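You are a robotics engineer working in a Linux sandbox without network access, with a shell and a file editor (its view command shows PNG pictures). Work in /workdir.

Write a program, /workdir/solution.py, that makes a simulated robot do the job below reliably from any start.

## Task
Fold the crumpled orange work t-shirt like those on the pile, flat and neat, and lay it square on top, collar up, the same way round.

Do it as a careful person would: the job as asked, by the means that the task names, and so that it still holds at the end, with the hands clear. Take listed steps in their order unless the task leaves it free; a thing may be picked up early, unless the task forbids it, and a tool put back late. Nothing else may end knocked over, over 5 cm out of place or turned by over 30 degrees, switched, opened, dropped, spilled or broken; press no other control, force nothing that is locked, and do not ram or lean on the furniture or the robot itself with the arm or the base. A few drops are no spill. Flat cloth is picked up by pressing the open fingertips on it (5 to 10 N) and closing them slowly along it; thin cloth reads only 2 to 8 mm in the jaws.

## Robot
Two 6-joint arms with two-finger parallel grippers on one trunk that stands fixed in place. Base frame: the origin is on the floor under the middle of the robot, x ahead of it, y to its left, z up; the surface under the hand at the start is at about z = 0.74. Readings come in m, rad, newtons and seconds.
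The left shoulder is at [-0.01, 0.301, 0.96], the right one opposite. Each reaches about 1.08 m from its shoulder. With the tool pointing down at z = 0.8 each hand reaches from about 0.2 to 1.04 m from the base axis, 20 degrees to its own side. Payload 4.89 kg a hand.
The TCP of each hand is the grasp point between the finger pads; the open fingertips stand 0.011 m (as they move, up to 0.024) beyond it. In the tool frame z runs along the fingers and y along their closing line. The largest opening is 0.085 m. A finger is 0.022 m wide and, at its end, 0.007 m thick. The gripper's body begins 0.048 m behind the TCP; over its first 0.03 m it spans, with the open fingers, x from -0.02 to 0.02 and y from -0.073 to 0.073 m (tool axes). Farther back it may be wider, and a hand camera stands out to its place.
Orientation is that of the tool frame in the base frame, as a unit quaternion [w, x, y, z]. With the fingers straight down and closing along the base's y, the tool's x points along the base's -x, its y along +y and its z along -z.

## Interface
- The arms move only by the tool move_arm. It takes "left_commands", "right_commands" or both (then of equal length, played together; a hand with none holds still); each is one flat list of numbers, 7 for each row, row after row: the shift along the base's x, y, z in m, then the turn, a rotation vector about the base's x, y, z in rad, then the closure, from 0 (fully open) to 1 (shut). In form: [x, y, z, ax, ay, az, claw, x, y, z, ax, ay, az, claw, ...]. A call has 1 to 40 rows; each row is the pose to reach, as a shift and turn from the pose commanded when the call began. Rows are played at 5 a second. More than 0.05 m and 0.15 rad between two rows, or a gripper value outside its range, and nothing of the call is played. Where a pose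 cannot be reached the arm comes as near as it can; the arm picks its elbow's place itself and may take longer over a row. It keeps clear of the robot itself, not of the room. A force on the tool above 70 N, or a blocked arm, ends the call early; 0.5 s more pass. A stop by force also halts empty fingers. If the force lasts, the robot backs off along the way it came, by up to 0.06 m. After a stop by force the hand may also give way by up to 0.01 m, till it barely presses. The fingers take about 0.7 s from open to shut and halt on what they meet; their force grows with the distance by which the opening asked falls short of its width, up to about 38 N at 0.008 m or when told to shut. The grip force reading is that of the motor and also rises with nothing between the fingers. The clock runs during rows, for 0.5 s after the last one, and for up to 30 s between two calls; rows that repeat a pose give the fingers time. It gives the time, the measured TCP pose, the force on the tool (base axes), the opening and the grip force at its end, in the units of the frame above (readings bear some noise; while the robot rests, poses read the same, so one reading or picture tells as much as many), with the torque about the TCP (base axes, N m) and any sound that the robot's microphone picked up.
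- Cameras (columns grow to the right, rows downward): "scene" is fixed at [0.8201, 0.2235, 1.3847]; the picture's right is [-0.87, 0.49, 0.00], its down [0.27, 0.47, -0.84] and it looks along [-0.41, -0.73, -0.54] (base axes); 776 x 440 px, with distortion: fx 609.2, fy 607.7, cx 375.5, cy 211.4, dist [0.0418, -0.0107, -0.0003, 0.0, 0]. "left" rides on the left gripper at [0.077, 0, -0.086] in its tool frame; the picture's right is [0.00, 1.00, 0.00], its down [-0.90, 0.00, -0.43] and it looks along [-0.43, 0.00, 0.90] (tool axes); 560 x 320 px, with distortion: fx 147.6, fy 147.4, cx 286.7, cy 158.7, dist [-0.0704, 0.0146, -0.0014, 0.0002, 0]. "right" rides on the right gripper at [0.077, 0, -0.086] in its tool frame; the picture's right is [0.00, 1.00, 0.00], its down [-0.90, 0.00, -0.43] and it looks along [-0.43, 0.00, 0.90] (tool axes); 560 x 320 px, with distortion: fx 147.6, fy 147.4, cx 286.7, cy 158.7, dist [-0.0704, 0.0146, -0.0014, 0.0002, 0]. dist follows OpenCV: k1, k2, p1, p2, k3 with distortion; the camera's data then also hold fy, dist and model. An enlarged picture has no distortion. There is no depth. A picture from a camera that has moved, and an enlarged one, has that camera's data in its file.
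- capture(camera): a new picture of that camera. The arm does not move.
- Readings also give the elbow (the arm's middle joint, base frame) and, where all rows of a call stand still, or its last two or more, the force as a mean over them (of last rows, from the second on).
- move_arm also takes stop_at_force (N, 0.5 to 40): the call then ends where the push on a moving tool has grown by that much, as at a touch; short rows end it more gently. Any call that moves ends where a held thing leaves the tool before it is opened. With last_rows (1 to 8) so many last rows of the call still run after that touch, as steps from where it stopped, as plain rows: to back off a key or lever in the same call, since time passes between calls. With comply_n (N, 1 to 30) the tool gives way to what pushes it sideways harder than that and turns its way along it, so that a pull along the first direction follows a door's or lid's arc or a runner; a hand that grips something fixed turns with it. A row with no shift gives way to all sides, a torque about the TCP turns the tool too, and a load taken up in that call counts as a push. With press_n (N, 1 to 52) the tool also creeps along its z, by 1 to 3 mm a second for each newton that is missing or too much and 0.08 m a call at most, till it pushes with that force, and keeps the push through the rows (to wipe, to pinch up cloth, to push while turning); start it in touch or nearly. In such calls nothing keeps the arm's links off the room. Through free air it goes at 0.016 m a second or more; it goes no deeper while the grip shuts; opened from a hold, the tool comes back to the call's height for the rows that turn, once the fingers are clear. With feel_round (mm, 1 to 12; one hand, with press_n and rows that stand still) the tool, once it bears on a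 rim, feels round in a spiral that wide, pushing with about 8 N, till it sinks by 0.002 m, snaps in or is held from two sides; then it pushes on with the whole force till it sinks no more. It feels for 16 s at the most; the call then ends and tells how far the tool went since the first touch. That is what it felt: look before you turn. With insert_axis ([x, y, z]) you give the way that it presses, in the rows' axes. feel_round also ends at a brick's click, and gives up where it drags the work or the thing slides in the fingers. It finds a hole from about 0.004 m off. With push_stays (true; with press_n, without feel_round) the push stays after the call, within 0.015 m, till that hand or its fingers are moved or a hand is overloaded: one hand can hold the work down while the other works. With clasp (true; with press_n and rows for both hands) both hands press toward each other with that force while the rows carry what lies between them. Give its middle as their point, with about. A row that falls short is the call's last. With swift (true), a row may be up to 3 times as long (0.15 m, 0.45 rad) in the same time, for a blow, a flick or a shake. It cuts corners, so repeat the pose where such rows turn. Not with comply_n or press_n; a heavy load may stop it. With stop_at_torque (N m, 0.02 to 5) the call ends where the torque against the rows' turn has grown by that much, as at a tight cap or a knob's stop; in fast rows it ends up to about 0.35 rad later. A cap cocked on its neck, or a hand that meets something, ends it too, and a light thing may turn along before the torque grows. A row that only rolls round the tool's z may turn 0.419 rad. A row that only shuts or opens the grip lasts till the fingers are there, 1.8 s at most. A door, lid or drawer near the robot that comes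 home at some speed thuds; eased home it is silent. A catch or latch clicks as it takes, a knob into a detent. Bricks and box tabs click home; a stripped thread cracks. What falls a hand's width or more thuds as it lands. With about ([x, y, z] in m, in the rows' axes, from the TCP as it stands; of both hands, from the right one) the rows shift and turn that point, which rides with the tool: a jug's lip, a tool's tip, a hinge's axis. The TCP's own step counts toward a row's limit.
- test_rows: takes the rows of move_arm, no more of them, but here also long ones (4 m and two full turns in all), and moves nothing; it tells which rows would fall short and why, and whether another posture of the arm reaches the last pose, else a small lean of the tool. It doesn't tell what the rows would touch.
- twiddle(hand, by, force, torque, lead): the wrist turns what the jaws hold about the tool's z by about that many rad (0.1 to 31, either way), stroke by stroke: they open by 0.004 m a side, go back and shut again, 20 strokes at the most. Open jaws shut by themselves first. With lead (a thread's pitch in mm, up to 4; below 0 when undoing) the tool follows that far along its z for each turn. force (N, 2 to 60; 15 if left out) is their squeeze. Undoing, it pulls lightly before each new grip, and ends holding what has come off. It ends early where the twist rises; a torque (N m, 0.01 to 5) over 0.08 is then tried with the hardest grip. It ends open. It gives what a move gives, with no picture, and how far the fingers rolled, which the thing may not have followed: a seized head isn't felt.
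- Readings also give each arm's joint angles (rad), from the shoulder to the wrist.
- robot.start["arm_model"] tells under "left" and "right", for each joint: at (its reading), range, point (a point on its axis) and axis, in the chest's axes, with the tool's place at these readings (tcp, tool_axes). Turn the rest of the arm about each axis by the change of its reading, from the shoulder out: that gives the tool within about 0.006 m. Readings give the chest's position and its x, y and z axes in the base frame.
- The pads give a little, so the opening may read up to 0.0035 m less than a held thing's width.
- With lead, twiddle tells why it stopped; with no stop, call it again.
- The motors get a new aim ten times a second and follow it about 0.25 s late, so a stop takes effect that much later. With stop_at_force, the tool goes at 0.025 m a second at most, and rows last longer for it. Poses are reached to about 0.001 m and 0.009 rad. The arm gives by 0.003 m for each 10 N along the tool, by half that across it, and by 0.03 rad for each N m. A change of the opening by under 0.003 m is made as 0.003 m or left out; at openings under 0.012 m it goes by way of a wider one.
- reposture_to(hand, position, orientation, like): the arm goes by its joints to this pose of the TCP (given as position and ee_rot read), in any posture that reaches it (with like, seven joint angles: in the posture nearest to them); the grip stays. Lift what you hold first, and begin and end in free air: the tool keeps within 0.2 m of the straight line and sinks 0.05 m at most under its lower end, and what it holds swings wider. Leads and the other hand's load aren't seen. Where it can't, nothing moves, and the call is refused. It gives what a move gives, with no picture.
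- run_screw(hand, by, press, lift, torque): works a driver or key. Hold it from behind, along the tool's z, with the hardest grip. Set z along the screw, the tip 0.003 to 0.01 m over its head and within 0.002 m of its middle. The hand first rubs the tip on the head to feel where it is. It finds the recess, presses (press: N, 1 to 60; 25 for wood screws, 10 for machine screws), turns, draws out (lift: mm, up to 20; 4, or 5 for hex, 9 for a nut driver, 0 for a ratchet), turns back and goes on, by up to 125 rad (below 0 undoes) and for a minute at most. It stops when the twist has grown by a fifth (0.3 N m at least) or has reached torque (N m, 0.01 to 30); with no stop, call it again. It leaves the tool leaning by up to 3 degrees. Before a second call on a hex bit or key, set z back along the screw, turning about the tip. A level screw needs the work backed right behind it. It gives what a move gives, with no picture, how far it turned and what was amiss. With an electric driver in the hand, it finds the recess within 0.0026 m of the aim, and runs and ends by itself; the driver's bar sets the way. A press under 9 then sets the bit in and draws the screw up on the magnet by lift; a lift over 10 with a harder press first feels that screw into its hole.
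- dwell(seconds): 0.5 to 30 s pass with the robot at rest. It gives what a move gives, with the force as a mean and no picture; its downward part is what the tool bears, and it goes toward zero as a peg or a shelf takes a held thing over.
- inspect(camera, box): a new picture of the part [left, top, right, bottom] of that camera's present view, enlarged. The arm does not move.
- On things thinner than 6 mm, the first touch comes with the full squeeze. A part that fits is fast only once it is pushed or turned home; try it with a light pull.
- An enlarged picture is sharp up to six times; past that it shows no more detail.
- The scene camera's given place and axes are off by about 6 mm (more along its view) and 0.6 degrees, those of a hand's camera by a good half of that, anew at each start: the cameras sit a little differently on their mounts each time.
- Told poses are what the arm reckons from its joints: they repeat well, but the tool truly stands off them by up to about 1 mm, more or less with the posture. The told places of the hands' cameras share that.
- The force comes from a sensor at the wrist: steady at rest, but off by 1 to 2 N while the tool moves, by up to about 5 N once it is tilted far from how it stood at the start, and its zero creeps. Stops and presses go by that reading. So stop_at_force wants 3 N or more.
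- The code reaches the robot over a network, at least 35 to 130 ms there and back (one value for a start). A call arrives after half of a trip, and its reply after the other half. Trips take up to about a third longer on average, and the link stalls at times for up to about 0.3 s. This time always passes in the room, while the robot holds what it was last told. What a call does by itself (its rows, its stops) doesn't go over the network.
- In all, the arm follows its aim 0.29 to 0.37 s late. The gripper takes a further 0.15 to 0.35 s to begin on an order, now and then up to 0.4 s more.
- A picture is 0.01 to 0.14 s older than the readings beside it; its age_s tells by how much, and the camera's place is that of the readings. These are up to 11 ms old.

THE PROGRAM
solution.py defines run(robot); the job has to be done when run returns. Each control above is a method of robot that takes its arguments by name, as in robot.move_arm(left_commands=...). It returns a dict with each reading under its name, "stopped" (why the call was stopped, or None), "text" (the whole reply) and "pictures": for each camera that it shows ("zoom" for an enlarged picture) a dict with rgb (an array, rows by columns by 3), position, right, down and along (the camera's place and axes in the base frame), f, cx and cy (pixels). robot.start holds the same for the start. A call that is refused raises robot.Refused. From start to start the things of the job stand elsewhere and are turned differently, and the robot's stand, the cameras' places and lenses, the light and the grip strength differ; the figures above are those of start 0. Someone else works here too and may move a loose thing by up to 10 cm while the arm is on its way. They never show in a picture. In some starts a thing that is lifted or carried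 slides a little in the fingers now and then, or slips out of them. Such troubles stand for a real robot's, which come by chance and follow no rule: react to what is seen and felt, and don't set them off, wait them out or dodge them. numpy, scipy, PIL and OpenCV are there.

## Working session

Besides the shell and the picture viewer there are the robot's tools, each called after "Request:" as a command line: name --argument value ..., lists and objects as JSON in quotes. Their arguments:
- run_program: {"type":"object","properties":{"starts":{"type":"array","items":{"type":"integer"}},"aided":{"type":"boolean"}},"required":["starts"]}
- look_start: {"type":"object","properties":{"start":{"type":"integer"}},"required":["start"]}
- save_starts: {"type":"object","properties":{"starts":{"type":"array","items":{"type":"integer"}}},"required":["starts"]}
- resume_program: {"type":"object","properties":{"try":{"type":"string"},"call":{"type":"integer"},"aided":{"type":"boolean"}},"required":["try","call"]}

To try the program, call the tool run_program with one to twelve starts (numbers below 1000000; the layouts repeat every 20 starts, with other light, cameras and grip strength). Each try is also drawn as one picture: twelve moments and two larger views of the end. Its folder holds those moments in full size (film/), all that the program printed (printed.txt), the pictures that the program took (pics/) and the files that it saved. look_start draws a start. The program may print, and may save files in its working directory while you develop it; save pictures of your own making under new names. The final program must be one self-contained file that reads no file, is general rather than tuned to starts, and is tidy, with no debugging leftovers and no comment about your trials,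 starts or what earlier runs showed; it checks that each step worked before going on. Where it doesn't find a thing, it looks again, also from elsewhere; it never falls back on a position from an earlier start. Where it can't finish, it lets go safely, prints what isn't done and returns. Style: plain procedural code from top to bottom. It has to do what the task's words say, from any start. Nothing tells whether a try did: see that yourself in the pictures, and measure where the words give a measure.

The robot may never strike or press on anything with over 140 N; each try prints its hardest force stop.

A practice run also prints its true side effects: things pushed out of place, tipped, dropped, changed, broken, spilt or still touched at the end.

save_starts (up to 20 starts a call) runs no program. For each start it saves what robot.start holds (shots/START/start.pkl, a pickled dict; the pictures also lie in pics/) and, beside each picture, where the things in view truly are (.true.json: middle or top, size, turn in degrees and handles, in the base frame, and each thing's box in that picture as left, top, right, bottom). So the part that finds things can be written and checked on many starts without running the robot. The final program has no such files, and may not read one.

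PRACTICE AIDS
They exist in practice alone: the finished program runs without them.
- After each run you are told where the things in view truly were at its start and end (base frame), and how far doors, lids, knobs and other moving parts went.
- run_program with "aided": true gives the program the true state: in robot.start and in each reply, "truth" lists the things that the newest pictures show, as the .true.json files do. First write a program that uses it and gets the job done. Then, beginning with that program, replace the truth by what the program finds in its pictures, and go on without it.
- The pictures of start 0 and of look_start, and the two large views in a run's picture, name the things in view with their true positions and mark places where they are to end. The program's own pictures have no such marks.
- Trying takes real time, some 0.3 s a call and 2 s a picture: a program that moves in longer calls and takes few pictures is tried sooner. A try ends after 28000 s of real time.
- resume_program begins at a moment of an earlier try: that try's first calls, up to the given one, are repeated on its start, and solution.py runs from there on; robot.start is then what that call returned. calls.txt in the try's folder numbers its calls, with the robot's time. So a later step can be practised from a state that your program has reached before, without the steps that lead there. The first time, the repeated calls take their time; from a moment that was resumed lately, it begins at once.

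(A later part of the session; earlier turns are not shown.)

```bash
cd /workdir && ls dev && cat dev/mk.sh && wc -l dev/head.py dev/devlog.py dev/see.py dev/move.py dev/job.py && cat dev/head.py dev/devlog.py dev/see.py
```

```text
cs.py
devlog.py
e1.py
e10.py
e11.py
e12.py
e13.py
e14.py
e15.py
e2.py
e3.py
e4.py
e5.py
e6.py
e7.py
e8.py
e9.py
fake.py
head.py
job.py
job_lib.py
job_v2.py
lg.py
lib0.py
m1.py
m2.py
m3.py
mk.sh
move.py
move_v1.py
move_v2.py
o3.py
o4.py
par.py
pk.py
see.py
see_old.py
see_v1.py
see_v2.py
sheet.py
show.py
t_fit.py
t_pile.py
t_room.py
vis.py
#!/bin/bash
cd /workdir/dev; cat head.py devlog.py see.py move.py "$@" > ../solution.py; python3 -c "import ast;ast.parse(open('/workdir/solution.py').read())"
   20 dev/head.py
   22 dev/devlog.py
  305 dev/see.py
  241 dev/move.py
  420 dev/job.py
 1008 total
"""Spreads a crumpled t-shirt, folds it and lays it on the pile."""
import re
import time, pickle  # DEV

import cv2
import numpy as np
from scipy.spatial import cKDTree
from scipy.spatial.transform import Rotation

HANDS = ("left", "right")
SIDE = {"left": 1, "right": -1}
OTHER = {"left": "right", "right": "left"}
ARM_BASE = {"left": np.array([0.06, 0.42]), "right": np.array([0.06, -0.42])}
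TABLE = 0.74
PILE_TOP, PILE_WIDTH, PILE_LENGTH = 0.779, 0.286, 0.372
FOLD_AT = 0.303
PATIENCE = 300

# What the program knows: the robot, its last reply, the commanded poses and what has been seen of the room.
S = {}


def log(*a):  # DEV
    print(*[np.round(x, 3).tolist() if isinstance(x, (np.ndarray, np.floating, float)) else x for x in a], file=S["log"], flush=True)  # DEV
def truth(r=None):  # DEV
    t = [x for x in (r or S["last"]).get("truth", []) if "work" in x["name"]]  # DEV
    return t[0] if t else None  # DEV
def status(tag):  # DEV
    r = S["last"]  # DEV
    log(f"[{tag}] real {time.time()-S['t0']:.0f} call {S['calls']} clk {r['clock']} stop {r['stopped']}", *[f"| {h[0]} {r[h+'_position']} F{r[h+'_ft_force']} w{r[h+'_gripper_width']} g{r[h+'_finger_force']}" for h in HANDS])  # DEV
def keep(name, p):  # DEV
    S["n"] += 1  # DEV
    pickle.dump(p, open(f"p{S['n']:02d}_{name}.pkl", "wb"))  # DEV
    return p  # DEV
def shot(cam, name):  # DEV
    return keep(name, S["robot"].capture(camera=cam)["pictures"][cam])  # DEV
class Counted:  # DEV
    def __init__(self, robot): self.robot, self.start, self.Refused = robot, robot.start, robot.Refused  # DEV
    def __getattr__(self, name):  # DEV
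        S["calls"] += 1  # DEV
        if S["calls"] > 900 or time.time() - S["t0"] > LIMIT: raise SystemError("watchdog")  # DEV
        return getattr(self.robot, name)  # DEV

# ---------------------------------------------------------------- seeing

RES = 0.002
X_TOP, Y_LEFT, ROWS, COLS = 1.3, 1.3, 600, 1300


def spin(a):
    return np.array([[np.cos(a), -np.sin(a)], [np.sin(a), np.cos(a)]])


def place(pose, uv):
    return np.asarray(uv, float) @ spin(pose[2]).T + pose[:2]


def unplace(pose, xy):
    return (np.asarray(xy, float) - pose[:2]) @ spin(pose[2])


def project(pic, points):
    d = np.asarray(points, float) - pic["position"]
    depth = np.maximum(d @ pic["along"], 1e-3)
    x, y = d @ pic["right"] / depth, d @ pic["down"] / depth
    r2 = x * x + y * y
    ok = (depth > 0.01) & (r2 < 6)
    if "dist" in pic:
        k1, k2, p1, p2, k3 = pic["dist"]
        r2 = np.minimum(r2, 6)
        g = 1 + k1 * r2 + k2 * r2 ** 2 + k3 * r2 ** 3
        x, y = x * g + 2 * p1 * x * y + p2 * (r2 + 2 * x * x), y * g + p1 * (r2 + 2 * y * y) + 2 * p2 * x * y
    return np.where(ok, pic["f"] * x + pic["cx"], -999), np.where(ok, pic.get("fy", pic["f"]) * y + pic["cy"], -999)


def to_cell(xy):
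    xy = np.asarray(xy, float)
    return np.stack([(Y_LEFT - xy[..., 1]) / RES, (X_TOP - xy[..., 0]) / RES], -1)


def to_world(cell):
    cell = np.asarray(cell, float)
    return np.stack([X_TOP - cell[..., 1] * RES, Y_LEFT - cell[..., 0] * RES], -1)


GRID = to_world(np.stack(np.meshgrid(np.arange(COLS), np.arange(ROWS)), -1))


def top_view(pic, z):
    """The picture as a map of the level z, seen from straight above."""
    u, v = project(pic, np.dstack([GRID, np.full((ROWS, COLS), z)]))
    return cv2.remap(np.ascontiguousarray(pic["rgb"]), u.astype(np.float32), v.astype(np.float32), cv2.INTER_LINEAR).astype(np.float32)


def orange(view):
    """Where the map shows orange cloth; the edge is put half way between its colour and that of the wood."""
    r, g, b = cv2.split(cv2.GaussianBlur(view, (0, 0), 0.8) + 1)
    red = (r - g) / (r + g)
    sure = (red > 0.24) & (r > 2 * b) & (r > 30)
    near = cv2.dilate(sure.astype(np.uint8), np.ones((9, 9), np.uint8)) > 0
    around = (cv2.dilate(sure.astype(np.uint8), np.ones((41, 41), np.uint8)) > 0) & ~near & (r > 60) & (r > b)
    if sure.sum() < 200 or around.sum() < 200:
        return sure
    return near & (r > 30) & (red > min(0.26, (np.median(red[sure]) + np.median(red[around])) / 2))


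def blobs(mask, least=0.004):
    """Outlines of the mask's patches in the base frame, the largest first."""
    mask = cv2.morphologyEx(mask.astype(np.uint8), cv2.MORPH_CLOSE, np.ones((3, 3), np.uint8))
    found = [to_world(c[:, 0]) for c in cv2.findContours(mask, cv2.RETR_EXTERNAL, cv2.CHAIN_APPROX_NONE)[0]]
    return sorted([c for c in found if area(c) > least], key=lambda c: -area(c))


def area(ring):
    return cv2.contourArea(np.asarray(ring, np.float32))


def fill(ring):
    return cv2.fillPoly(np.zeros((ROWS, COLS), np.uint8), [np.round(to_cell(ring)).astype(np.int32)], 1) > 0


def resample(ring, step):
    ring = np.vstack([ring, ring[:1]])
    s = np.r_[0, np.cumsum(np.linalg.norm(np.diff(ring, axis=0), axis=1))]
    t = np.arange(0, s[-1], step)
    return np.c_[np.interp(t, s, ring[:, 0]), np.interp(t, s, ring[:, 1])]


def outward(ring):
    d = np.roll(ring, -1, 0) - np.roll(ring, 1, 0)
    turn = np.sum(ring[:, 0] * np.roll(ring[:, 1], -1) - ring[:, 1] * np.roll(ring[:, 0], -1))
    return np.sign(turn) * np.c_[d[:, 1], -d[:, 0]] / np.maximum(np.linalg.norm(d, axis=1), 1e-9)[:, None]


def mirrored(half):
    return resample(np.array(half + [(-u, v) for u, v in half[-2::-1]]), STEP)


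# The outlines of the flat shirt (its cut) and of a folded one: u runs across from the middle, v toward the collar.
STEP = 0.007
CUT = mirrored([(0.24, 0), (0.24, 0.39), (0.287, 0.382), (0.358, 0.51), (0.195, 0.612), (0.084, 0.662), (0.069, 0.678), (0.04, 0.661), (0, 0.655)])
FOLDED = mirrored([(0.136, -0.186), (0.141, -0.176), (0.143, 0.138), (0.132, 0.146), (0.084, 0.159), (0.071, 0.172), (0.05, 0.161), (0, 0.159)])
CUT_OUT = outward(CUT)
CUT_WORTH = np.where(CUT[:, 1] > 0.65, 3.0, np.where(CUT[:, 1] > 0.375, 1.0, 0.6))
KNOTS = np.array([(u, v) for u in np.arange(-0.36, 0.37, 0.12) for v in np.arange(0, 0.73, 0.12) if abs(u) < 0.3 or 0.3 < v < 0.65])


def bends(uv):
    """The ways in which the cloth may give at these points of the cut, each at its usual size."""
    uv = np.atleast_2d(uv)
    bumps = np.exp(-np.sum((uv[:, None] - KNOTS) ** 2, -1) / (2 * 0.11 ** 2))
    return np.c_[0.008 * bumps, 0.03 * uv[:, 0], 0.03 * (uv[:, 1] - 0.35)]


FLAT_SHAPE = (CUT, bends(CUT), CUT_WORTH)
FOLDED_SHAPE = (FOLDED, 0.002 * FOLDED, np.ones(len(FOLDED)))


def on_table(fit, uv):
    """Where a point of the cut lies."""
    uv = np.asarray(uv, float)
    return place(fit["pose"], uv + (bends(uv) @ fit["bend"]).reshape(uv.shape))


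def snug(shape, pose, pts, normals):
    """Lays a shape, slightly bent, along an outline, and scores how much of it is met."""
    edge, ways, worth = shape
    count = ways.shape[1]
    bend = np.zeros((count, 2))
    for width in np.repeat([0.03, 0.02, 0.014, 0.01, 0.007], 3):
        q, qn = unplace(pose, pts), normals @ spin(pose[2])
        bent = edge + ways @ bend
        out = outward(bent)
        i = cKDTree(np.c_[bent, 0.02 * out]).query(np.c_[q, 0.02 * qn])[1]
        n, gap = out[i], q - bent[i]
        off = np.sum(gap * n, 1)
        dist = np.hypot(off, np.maximum(0, np.linalg.norm(gap, axis=1) - STEP))
        met = np.exp(-0.5 * (dist / width) ** 2) * np.clip(np.sum(qn * n, 1), 0, 1) ** 4
        w = met * worth[i] / (0.004 + 0.6 * width) ** 2
        J = np.c_[n, q[:, 0] * n[:, 1] - q[:, 1] * n[:, 0], ways[i] * n[:, :1], ways[i] * n[:, 1:]]
        stiff = np.r_[1e3, 1e3, 1e2, np.ones(2 * count)]
        step = np.linalg.solve(J.T @ (J * w[:, None]) + np.diag(stiff), J.T @ (w * off) - np.r_[0, 0, 0, bend.T.ravel()])
        pose = np.r_[place(pose, step[:2]), pose[2] + step[2]]
        bend = bend + step[3:].reshape(2, -1).T
    dist, j = cKDTree(bent).query(q)
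    beyond = (np.sum((q - bent[j]) * out[j], 1) > 0) * np.clip(dist / 0.03 - 0.5, 0, 1)
    score = STEP * np.sum(met * worth[i] - beyond) - 0.008 * np.sum(bend ** 2)
    shown = cKDTree(np.c_[q, 0.012 * qn]).query(np.c_[bent, 0.012 * out])[0] < 0.012
    return {"pose": pose, "bend": bend, "score": score, "met": STEP * met.sum(), "shown": shown}


def fit_shirt(ring):
    """The place of the cut that explains most of an outline: its edges vote, and the best guesses are refined."""
    pts = resample(ring, STEP)
    normals, middle, cell = outward(pts), pts.mean(0), 0.012
    guesses = []
    for a in np.radians(np.arange(0, 360, 6)):
        i, j = np.nonzero(normals @ spin(a) @ CUT_OUT.T > 0.93)
        shift = pts[i] - middle - (CUT[j] - [0, 0.35]) @ spin(a).T
        votes = np.histogram2d(*shift.T, bins=60, range=[[-30 * cell, 30 * cell]] * 2, weights=CUT_WORTH[j])[0]
        votes = cv2.GaussianBlur(votes, (0, 0), 1.3)
        at = np.unravel_index(votes.argmax(), votes.shape)
        guesses.append((votes.max(), np.r_[middle + (np.array(at) - 29.5) * cell - spin(a) @ [0, 0.35], a]))
    fits = [snug(FLAT_SHAPE, pose, pts, normals) for _, pose in sorted(guesses, key=lambda g: -g[0])[:20]]
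    return max(fits, key=lambda f: f["score"])


def shown(fit, u_from, u_to, v_from, v_to):
    """The share of this stretch of the cut's edge that the outline shows."""
    u, v = CUT.T
    return fit["shown"][(u >= min(u_from, u_to)) & (u <= max(u_from, u_to)) & (v >= v_from) & (v <= v_to)].mean()


def shade(view):
    """Blue over red: higher in the work shirt than in those on the pile, and much higher in the lettering."""
    r, _, b = cv2.split(cv2.GaussianBlur(view, (0, 0), 1) + 1)
    return b / r


def lettering(view, chest):
    """The points of dark lettering within a mask."""
    inside = cv2.erode(chest.astype(np.uint8), np.ones((7, 7), np.uint8)) > 0
    if inside.sum() < 100:
        return np.zeros((0, 2))
    r, _, b = (view[inside] + 1).T
    return GRID[inside][(r < 0.85 * np.median(r)) & (b / r > 1.5 * np.median(b / r))]


def box(u, v_from, v_to):
    return np.array([(-u, v_from), (u, v_from), (u, v_to), (-u, v_to)])


def inset(ring, xy, depth):
    """The point on the table nearest to xy that lies at least this deep within an outline."""
    deep = cv2.distanceTransform(fill(ring).astype(np.uint8), cv2.DIST_L2, 5) * RES
    inner = GRID[deep >= min(depth, deep.max())]
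    return inner[(np.linalg.norm(inner - xy, axis=1) + (inner[:, 0] < S["front"] + 0.025)).argmin()]


def tip(ring, toward):
    """A spot just within the outline's farthest point on the table in a direction."""
    cloth = GRID[fill(ring)]
    on_top = cloth[:, 0] > S["front"] + 0.02
    cloth = cloth[on_top] if on_top.any() else cloth
    end = cloth[(cloth @ toward).argmax()]
    return cloth[np.linalg.norm(cloth - end, axis=1) < 0.04].mean(0)


def pile_in(pic, guess=None):
    """The pile's pose, with v toward its collar, or None; near a guess, a part of its outline is enough."""
    fits = []
    for ring in blobs(orange(top_view(pic, PILE_TOP - 0.009)), 0.07):
        pts = resample(ring, STEP)
        if guess is not None:
            fits += [fit for fit in [snug(FOLDED_SHAPE, guess, pts, outward(pts))] if fit["met"] > 0.55]
        if area(ring) < 0.125:
            middle, _, degrees = cv2.minAreaRect(ring.astype(np.float32))
            turned = [snug(FOLDED_SHAPE, np.r_[middle, np.radians(degrees + a)], pts, outward(pts)) for a in (0, 90, 180, 270)]
            fits += [fit for fit in turned if fit["met"] > 0.85]
    if not fits:
        return None
    x, y, turn = max(fits, key=lambda fit: fit["met"])["pose"]
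    return np.array([x, y, np.arctan2(np.sin(turn), np.cos(turn))])


def pile_cover(pic):
    """What the pile hides of the table's map in this picture."""
    foot = place(S["pile"], box(PILE_WIDTH / 2 + 0.018, -PILE_LENGTH / 2 - 0.018, PILE_LENGTH / 2 + 0.012))
    eye = np.asarray(pic["position"])
    top = eye[:2] + (foot - eye[:2]) * (eye[2] - TABLE) / (eye[2] - PILE_TOP)
    return fill(cv2.convexHull(np.vstack([foot, top]).astype(np.float32))[:, 0])


def cloth_in(pic):
    """The table's map from a picture, and the outlines of the loose cloth in it, the largest first."""
    view = top_view(pic, TABLE + 0.005)
    return view, blobs(orange(view) & ~pile_cover(pic))


def room_in(pic):
    """The x of the table's front edge, and the near right corner of the bin on it."""
    r, _, b = cv2.split(cv2.GaussianBlur(top_view(pic, TABLE), (0, 0), 2) + 1)
    warmth = (r - b) / (r + b)
    top = blobs((warmth > 0.13) & (r > 40))[0]
    front = np.percentile(top[np.abs(top[:, 1] - S["pile"][1] - 0.2) < 0.3, 0], 20)
    x, y = GRID[..., 0], GRID[..., 1]
    blue = blobs((warmth < -0.1) & (b > 35) & (x > front) & (x < front + 0.68) & (y > S["pile"][1]), 0.02)
    return front, blue[0].min(0) if blue else np.array([front, top[:, 1].max()])


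def halved(ring, pose):
    """Measures the shirt folded in half near this pose: a frame on the fold below the collar, and the length; None if it is untidy."""
    u, v = unplace(pose, ring).T
    along_fold = (u > -0.09) & (u < 0.18) & (v < 0.12)
    if along_fold.sum() < 100 or v.max() < 0.3:
        return None
    slope, level = np.polyfit(u[along_fold], v[along_fold], 1)
    rough = np.std(v[along_fold] - slope * u[along_fold])
    pose = np.r_[place(pose, [0, level]), pose[2] + np.arctan(slope)]
    pts = resample(ring, STEP)
    upper = unplace(pose, pts)[:, 1] > 0.24
    fit = snug(FLAT_SHAPE, np.r_[place(pose, [0, -FOLD_AT]), pose[2]], pts[upper], outward(pts)[upper])
    pose[:2] = place(pose, [unplace(pose, on_table(fit, [0, 0.66]))[0], 0])
    u, v = unplace(pose, ring).T
    length, side = v[np.abs(u) < 0.1].max(initial=0), u[(v > 0.015) & (v < 0.045)].max(initial=0)
    shoulders = v[np.abs(np.abs(u) - 0.18) < 0.04].max(initial=0)
    log("half", pose, "length", length, "rough", rough, "sides", side, u[(v > 0.015) & (v < 0.045)].min(initial=0), "shoulders", shoulders, "collar", shown(fit, -0.11, 0.11, 0.64, 0.7))  # DEV
    tidy = 0.348 < length < 0.387 and rough < 0.006 and side > 0.18 and shoulders < 0.36 and shown(fit, -0.11, 0.11, 0.64, 0.7) > 0.6
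    return {"pose": pose, "length": length} if tidy else None


def on_pile(pic):
    """The map of the pile's top, and the outline of the work shirt where it lies on it (None if it doesn't)."""
    view = top_view(pic, PILE_TOP + 0.006)
    own = cv2.morphologyEx((orange(view) & (shade(view) > S["pile shade"] + 0.022)).astype(np.uint8), cv2.MORPH_OPEN, np.ones((5, 5), np.uint8))
    top = fill(place(S["pile"], FOLDED))
    found = [ring for ring in blobs(own) if np.sum(fill(ring) & top) * RES ** 2 > 0.025]
    return view, found[0] if found else None


def overhang(ring):
    """By how much an outline stands out over a folded shirt in the pile's place, along its left, right, fold and collar edges."""
    q = unplace(S["pile"], ring)
    edges = []
    for axis, sign, spots in ((0, -1, np.arange(-0.16, 0.115, 0.015)), (0, 1, np.arange(-0.16, 0.115, 0.015)),
                              (1, -1, np.arange(-0.11, 0.115, 0.01)), (1, 1, np.r_[-0.115, -0.1, -0.04:0.045:0.02, 0.1, 0.115])):
        ends = [[(sign * p[np.abs(p[:, 1 - axis] - at) < 0.006, axis]).max(initial=0) for at in spots] for p in (q, FOLDED)]
        edges.append(np.subtract(*ends))
    return edges


def faults(view, ring):
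    """What is amiss with the shirt on the pile."""
    if ring is None:
        return ["it is not on the pile"]
    edges = overhang(ring)
    level = np.array([np.median(edge) for edge in edges])
    u, v = unplace(S["pile"], ring).T
    farthest = np.array([-u.min(), u.max(), -v.min(), v.max()]) - np.repeat([PILE_WIDTH, PILE_LENGTH], 2) / 2
    letters = unplace(S["pile"], lettering(view, fill(ring) & fill(place(S["pile"], box(0.12, -0.12, 0.07)))))
    log("PACKET", S["n"], S["pile"], "level", level, "min", np.array([e.min() for e in edges]), "far", farthest, "print", len(letters) * RES ** 2 * 1e4, letters.mean(0) if len(letters) else None)  # DEV
    checks = {"its size is off": np.abs(level.reshape(2, 2).sum(1)).max() > 0.021,
              "its edges are off the pile's": np.abs(level).max() > 0.019 or farthest.max() > 0.023,
              "it is not square": min(edge.min() for edge in edges) < -0.03,
              "something sticks out": (farthest - level).max() > 0.015,
              "its front does not show in the middle": len(letters) * RES ** 2 < 7e-4 or abs(letters[:, 0].mean()) > 0.025}
    return [fault for fault, found in checks.items() if found]
```

```bash
cd /workdir && cat dev/move.py
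```

```text
# ---------------------------------------------------------------- moving

def begin(robot):
    S.update(log=open("log.txt", "w"), t0=time.time(), n=0, calls=0); robot = Counted(robot)  # DEV
    S.update(robot=robot, last=robot.dwell(seconds=0.5), pos={}, rot={}, claw={})
    for h in HANDS:
        adopt_pose(h)
        S["claw"][h] = float(np.clip(1 - S["last"][h + "_gripper_width"] / 0.085, 0, 1))
        if S["claw"][h] > 0.85: S["claw"][h] = 1.0  # DEV


def adopt_pose(h):
    w, x, y, z = S["last"][h + "_ee_rot"]
    S["pos"][h], S["rot"][h] = np.array(S["last"][h + "_position"], float), Rotation.from_quat([x, y, z, w])


def tool(yaw=0.0, tilt=0.0, toward=0.0):
    """Fingers down and turned by yaw, then leaned by tilt so that they point toward an azimuth (degrees)."""
    a = np.radians(toward)
    lean = Rotation.from_rotvec(np.radians(tilt) * np.array([np.sin(a), -np.cos(a), 0]))
    return lean * Rotation.from_euler("z", yaw, degrees=True) * Rotation.from_quat([0, 1, 0, 0])


def strain(h, pos, rot):
    """By how much the wrist is too far from its shoulder, or too near it, for this pose."""
    along = rot.apply([0, 0, 1])
    wrist = np.asarray(pos) - 0.242 * along
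    d = wrist[:2] - ARM_BASE[h]
    r = max(np.linalg.norm(d), 0.14)
    a = np.arctan2(d[1], d[0]) + SIDE[h] * np.arcsin(0.134 / r)
    link = np.cross(along, [-np.sin(a), np.cos(a), 0])
    link /= max(np.linalg.norm(link), 1e-6)
    span = np.hypot(np.sqrt(r * r - 0.134 ** 2) - 0.1 * (link[0] * np.cos(a) + link[1] * np.sin(a)), wrist[2] - 0.1 * link[2] - 0.96)
    return max(0, span - 0.795, 0.34 - np.hypot(r, max(0, wrist[2] - 1.15)))


def aim(h, pos, yaw, claw=None):
    """A waypoint that puts the shut fingertips at pos, as nearly straight down as the arm's reach allows."""
    d = np.asarray(pos)[:2] - ARM_BASE[h]
    tilts = range(0, 91, 3) if np.linalg.norm(d) > 0.4 else range(0, -46, -3)
    rots = [tool(yaw, t, np.degrees(np.arctan2(d[1], d[0]))) for t in tilts]
    return min([(pos - rot.apply([0, 0, 0.024]), rot, claw) for rot in rots], key=lambda w: strain(h, *w[:2]))


def commands(paths):
    return {h + "_commands": [float(v) for pos, rot, claw in path for v in (*(pos - S["pos"][h]), *(rot * S["rot"][h].inv()).as_rotvec(), claw)]
            for h, path in paths.items()}


def play(paths, **options):
    """Plays a list of (position, rotation, closure) for each hand; a row that falls short is passed over."""
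    count, done = len(next(iter(paths.values()))), 0
    while done < count:
        lead = route({h: [path[done]] for h, path in paths.items()})
        rows = {h: (lead[h] + path[done + 1:])[:40] for h, path in paths.items()}
        reply = S["last"] = S["robot"].move_arm(**commands(rows), **options)
        short = [int(row) for key in reply if "out of reach" in key for row in re.findall(r"row (\d+)", str(reply[key]))]
        for key in reply:  # DEV
            if "reach" in key or "sound" in key: log("    !", key[:12], str(reply[key])[:120], [np.round(reply[h + "_position"], 3).tolist() for h in paths])  # DEV
        for h in paths:
            played = min([len(rows[h])] + short)
            S["pos"][h], S["rot"][h], S["claw"][h] = rows[h][played - 1]
            if short or reply["stopped"] or "press_n" in options:
                adopt_pose(h)
        if reply["stopped"]:
            log("    ! stopped", reply["stopped"])  # DEV
            return False
        done += max(1, played + 1 - len(lead[h]))
    return not short


def route(goals, step=0.048):
    """Rows along waypoints (position, rotation, closure), equally many for each hand; None keeps a value."""
    here = {h: (S["pos"][h], S["rot"][h], S["claw"][h]) for h in goals}
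    paths = {h: [] for h in goals}
    for k in range(max(len(way) for way in goals.values())):
        there, turn, count = {}, {}, 1
        for h, way in goals.items():
            asked = (list(way[k] if k < len(way) else ()) + [None] * 3)[:3]
            there[h] = [old if new is None else new for old, new in zip(here[h], asked)]
            there[h][0] = np.array(there[h][0], float)
            turn[h] = (there[h][1] * here[h][1].inv()).as_rotvec()
            count = max(count, int(np.ceil(max(np.linalg.norm(there[h][0] - here[h][0]) / step, np.linalg.norm(turn[h]) / 0.14) - 1e-6)))
        for h in goals:
            (p0, r0, c0), (p1, _, c1) = here[h], there[h]
            paths[h] += [(p0 + (p1 - p0) * f, Rotation.from_rotvec(turn[h] * f) * r0, float(np.clip(c0 + (c1 - c0) * f, 0, 1))) for f in np.arange(1, count + 1) / count]
        here = there
    return paths


def go(goals, step=0.048, **options):
    return play(route(goals, step), **options)


def in_reach(goals):
    """Whether the arms can follow these waypoints without meeting each other; nothing moves."""
    paths = {h: path[::-1 - len(path) // 40][::-1] for h, path in route(goals).items()}
    text = S["robot"].test_rows(**commands(paths))["text"]
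    if "fall short" in text: log("    ? test", text[:200])  # DEV
    return "fall short" not in text


def raised(h, z):
    """A waypoint straight above the hand, at least at the height z."""
    return (np.r_[S["pos"][h][:2], max(z, S["pos"][h][2])],)


def holds(h):
    return S["last"][h + "_gripper_width"] > 0.0012


def let_go(hands, claw=0.4):
    go({h: [(None, None, claw), ()] for h in hands})


def fingertips(claw):
    """How far the fingertips stand beyond the TCP at this closure."""
    s = (0.0425 * (1 - claw) - 0.0048) / 0.05715
    return 0.024 - 0.05715 * (1 - np.sqrt(1 - s * s))


def bearing(h, xy):
    """The yaw in degrees at which the arm's last joint stands in the middle of its range."""
    d = np.asarray(xy)[:2] - ARM_BASE[h]
    return np.degrees(np.arctan2(d[1], d[0]) + SIDE[h] * np.arcsin(min(1, 0.134 / np.linalg.norm(d))))


def pinch_pose(h, xy, turn=0.0, wanted=90, aside=-1.0):
    """A pose in which both fingertips meet the table, closing as nearly across a line of this turn as the arm allows.

    The wrist keeps at least aside toward the hand's own side. Gives the rotation, the yaw against the line and the strain."""
    options, neutral = [], bearing(h, xy)
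    for yaw in range(-135, 136, 15):
        for tilt in range(-45, 46, 5):
            rot = tool(turn + yaw, tilt, turn + yaw)
            along = rot.apply([0, 0, 1])
            short = strain(h, np.r_[xy, TABLE + 0.05] - 0.024 * along, rot) + max(0, aside + SIDE[h] * 0.266 * along[1])
            short += abs(turn + yaw - neutral) > 150 or abs(turn + yaw) > 170
            options.append((abs(abs(yaw) - 90) + 0.6 * abs(tilt) + 10 * (yaw * wanted < 0) + 5000 * short, rot, yaw, short))
    return min(options, key=lambda option: option[0])[1:]


def reachable(h, xy):
    return pinch_pose(h, xy)[2] < 0.01


def pinch(spots, level=TABLE, claw=0.55):
    """Presses the parted fingertips on the cloth at each hand's (xy, rotation) and closes them slowly.

    Tells whether all hold cloth; None if the spots are out of reach."""
    def over(h, up):
        xy, rot = spots[h]
        return np.r_[xy, level + up + 0.011 * abs(rot.apply([1, 0, 0])[2])] - fingertips(claw) * rot.apply([0, 0, 1])

    approach = {h: [raised(h, 0.92), (over(h, 0.14) - 0.03 * rot.apply([0, 0, 1]) * [1, 1, 0], rot, claw), (over(h, 0.035),), ()] for h, (_, rot) in spots.items()}
    if not in_reach(approach):
        return None
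    go(approach)
    if any(np.linalg.norm(S["last"][h + "_position"] - over(h, 0.035)) > 0.015 for h in spots):
        status("pinch not reached")  # DEV
        return False
    go({h: [(over(h, 0.006),)] for h in spots}, step=0.02, stop_at_force=8)
    play({h: [(S["pos"][h], S["rot"][h], c) for c in [claw, *np.linspace(claw, 1, 6), 1.0, 1.0]] for h in spots}, press_n=7)
    status("pinched")  # DEV
    return all(holds(h) for h in spots)


def take_line(a, b, claw=0.55):
    """Pinches a with the left hand and b with the right; the nearer hand leans aside if it must. Gives the line, or None."""
    turn = np.degrees(np.arctan2(b[0] - a[0], a[1] - b[1]))
    spots, nearer = dict(zip(HANDS, (a, b))), HANDS[int(b[0] < a[0])]
    for _ in range(2):
        for aside in (-1.0, 0.06, 0.11, 0.16):
            poses = {h: pinch_pose(h, p, turn, aside=aside if h == nearer else -1.0) for h, p in spots.items()}
            log("take", a, b, turn, aside, np.array([poses[h][1:] for h in HANDS]))  # DEV
            held = pinch({h: (spots[h], poses[h][0]) for h in HANDS}, claw=claw)
            if held is not None:
                line = {"middle": (a + b) / 2, "turn": turn, "length": np.linalg.norm(a - b), "yaw": {h: poses[h][1] for h in HANDS}}
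                return line if held else None
        go({h: parked(h) for h in HANDS})
    return None


def carry(line, stations, step=0.048, first=0.0):
    """Moves the held line through stations of (x, y, height, turn in degrees, added length); tells if both hands still hold.

    Before that the hands rise by first, as they stand."""
    ways = {h: [(S["pos"][h] + [0, 0, first],)] if first else [] for h in HANDS}
    for x, y, z, turn, more in stations:
        for h in HANDS:
            xy = [x, y] + spin(np.radians(turn)) @ [0, SIDE[h] * (line["length"] + more) / 2]
            ways[h].append(aim(h, np.r_[xy, z], line["yaw"][h] + turn, 1.0))
    go(ways, step)
    return all(holds(h) for h in HANDS) and not S["last"]["stopped"]


def between(a, b, count):
    return list(np.linspace(a, b, count + 1)[1:])


def lift(line, station):
    """Raises a freshly pinched line to a station."""
    low = np.array([*line["middle"], TABLE + 0.1, line["turn"], 0])
    return carry(line, between(low, station, 4) + [station], first=0.08)


def tauten(most):
    """Parts the hands along y, by this much at most, till the cloth between them pulls; gives their distance."""
    go({h: [(S["pos"][h] + [0, SIDE[h] * max(most, 0.005) / 2, 0],)] for h in HANDS}, step=0.02, stop_at_force=3)
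    status("taut")  # DEV
    return np.linalg.norm(fingertip("left") - fingertip("right"))


def lay(line, drop, x_from, x_to, y, taut):
    """Lets the held cloth hang free, draws it from x_from to x_to while it sinks onto the table, and lets go."""
    first = np.array([x_from, y, TABLE + drop + 0.01, 0, taut])
    here = np.r_[(fingertip("left") + fingertip("right")) / 2, 0, taut]
    if not carry(line, between(here, first + [0, 0, 0.02, 0, 0], 2) + [first] * 3):
        return False
    status("hanging")  # DEV
    last = np.array([x_to - 0.025 * np.sign(x_to - x_from), y, TABLE + 0.03, 0, taut])
    if not carry(line, between(first, last, 5) + [(x_to, y, TABLE + 0.016, 0, max(0, taut - 0.03))] * 2):
        return False
    status("down")  # DEV
    let_go(HANDS)
    return True


def fingertip(h):
    return S["pos"][h] + S["rot"][h].apply([0, 0, 0.024])


def sweep(h, points, yaw, claw):
    """Waypoints that take one hand's fingertips through these points."""
    points = [fingertip(h)] + [np.array(p, float) for p in points]
    return [aim(h, p, yaw, claw) for a, b in zip(points, points[1:]) for p in between(a, b, 1 + int(np.linalg.norm(b - a) / 0.19))]


def parked(h):
    return [raised(h, 0.95), ([0.42, SIDE[h] * 0.62, 1.15], tool(), 0.0)]
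```

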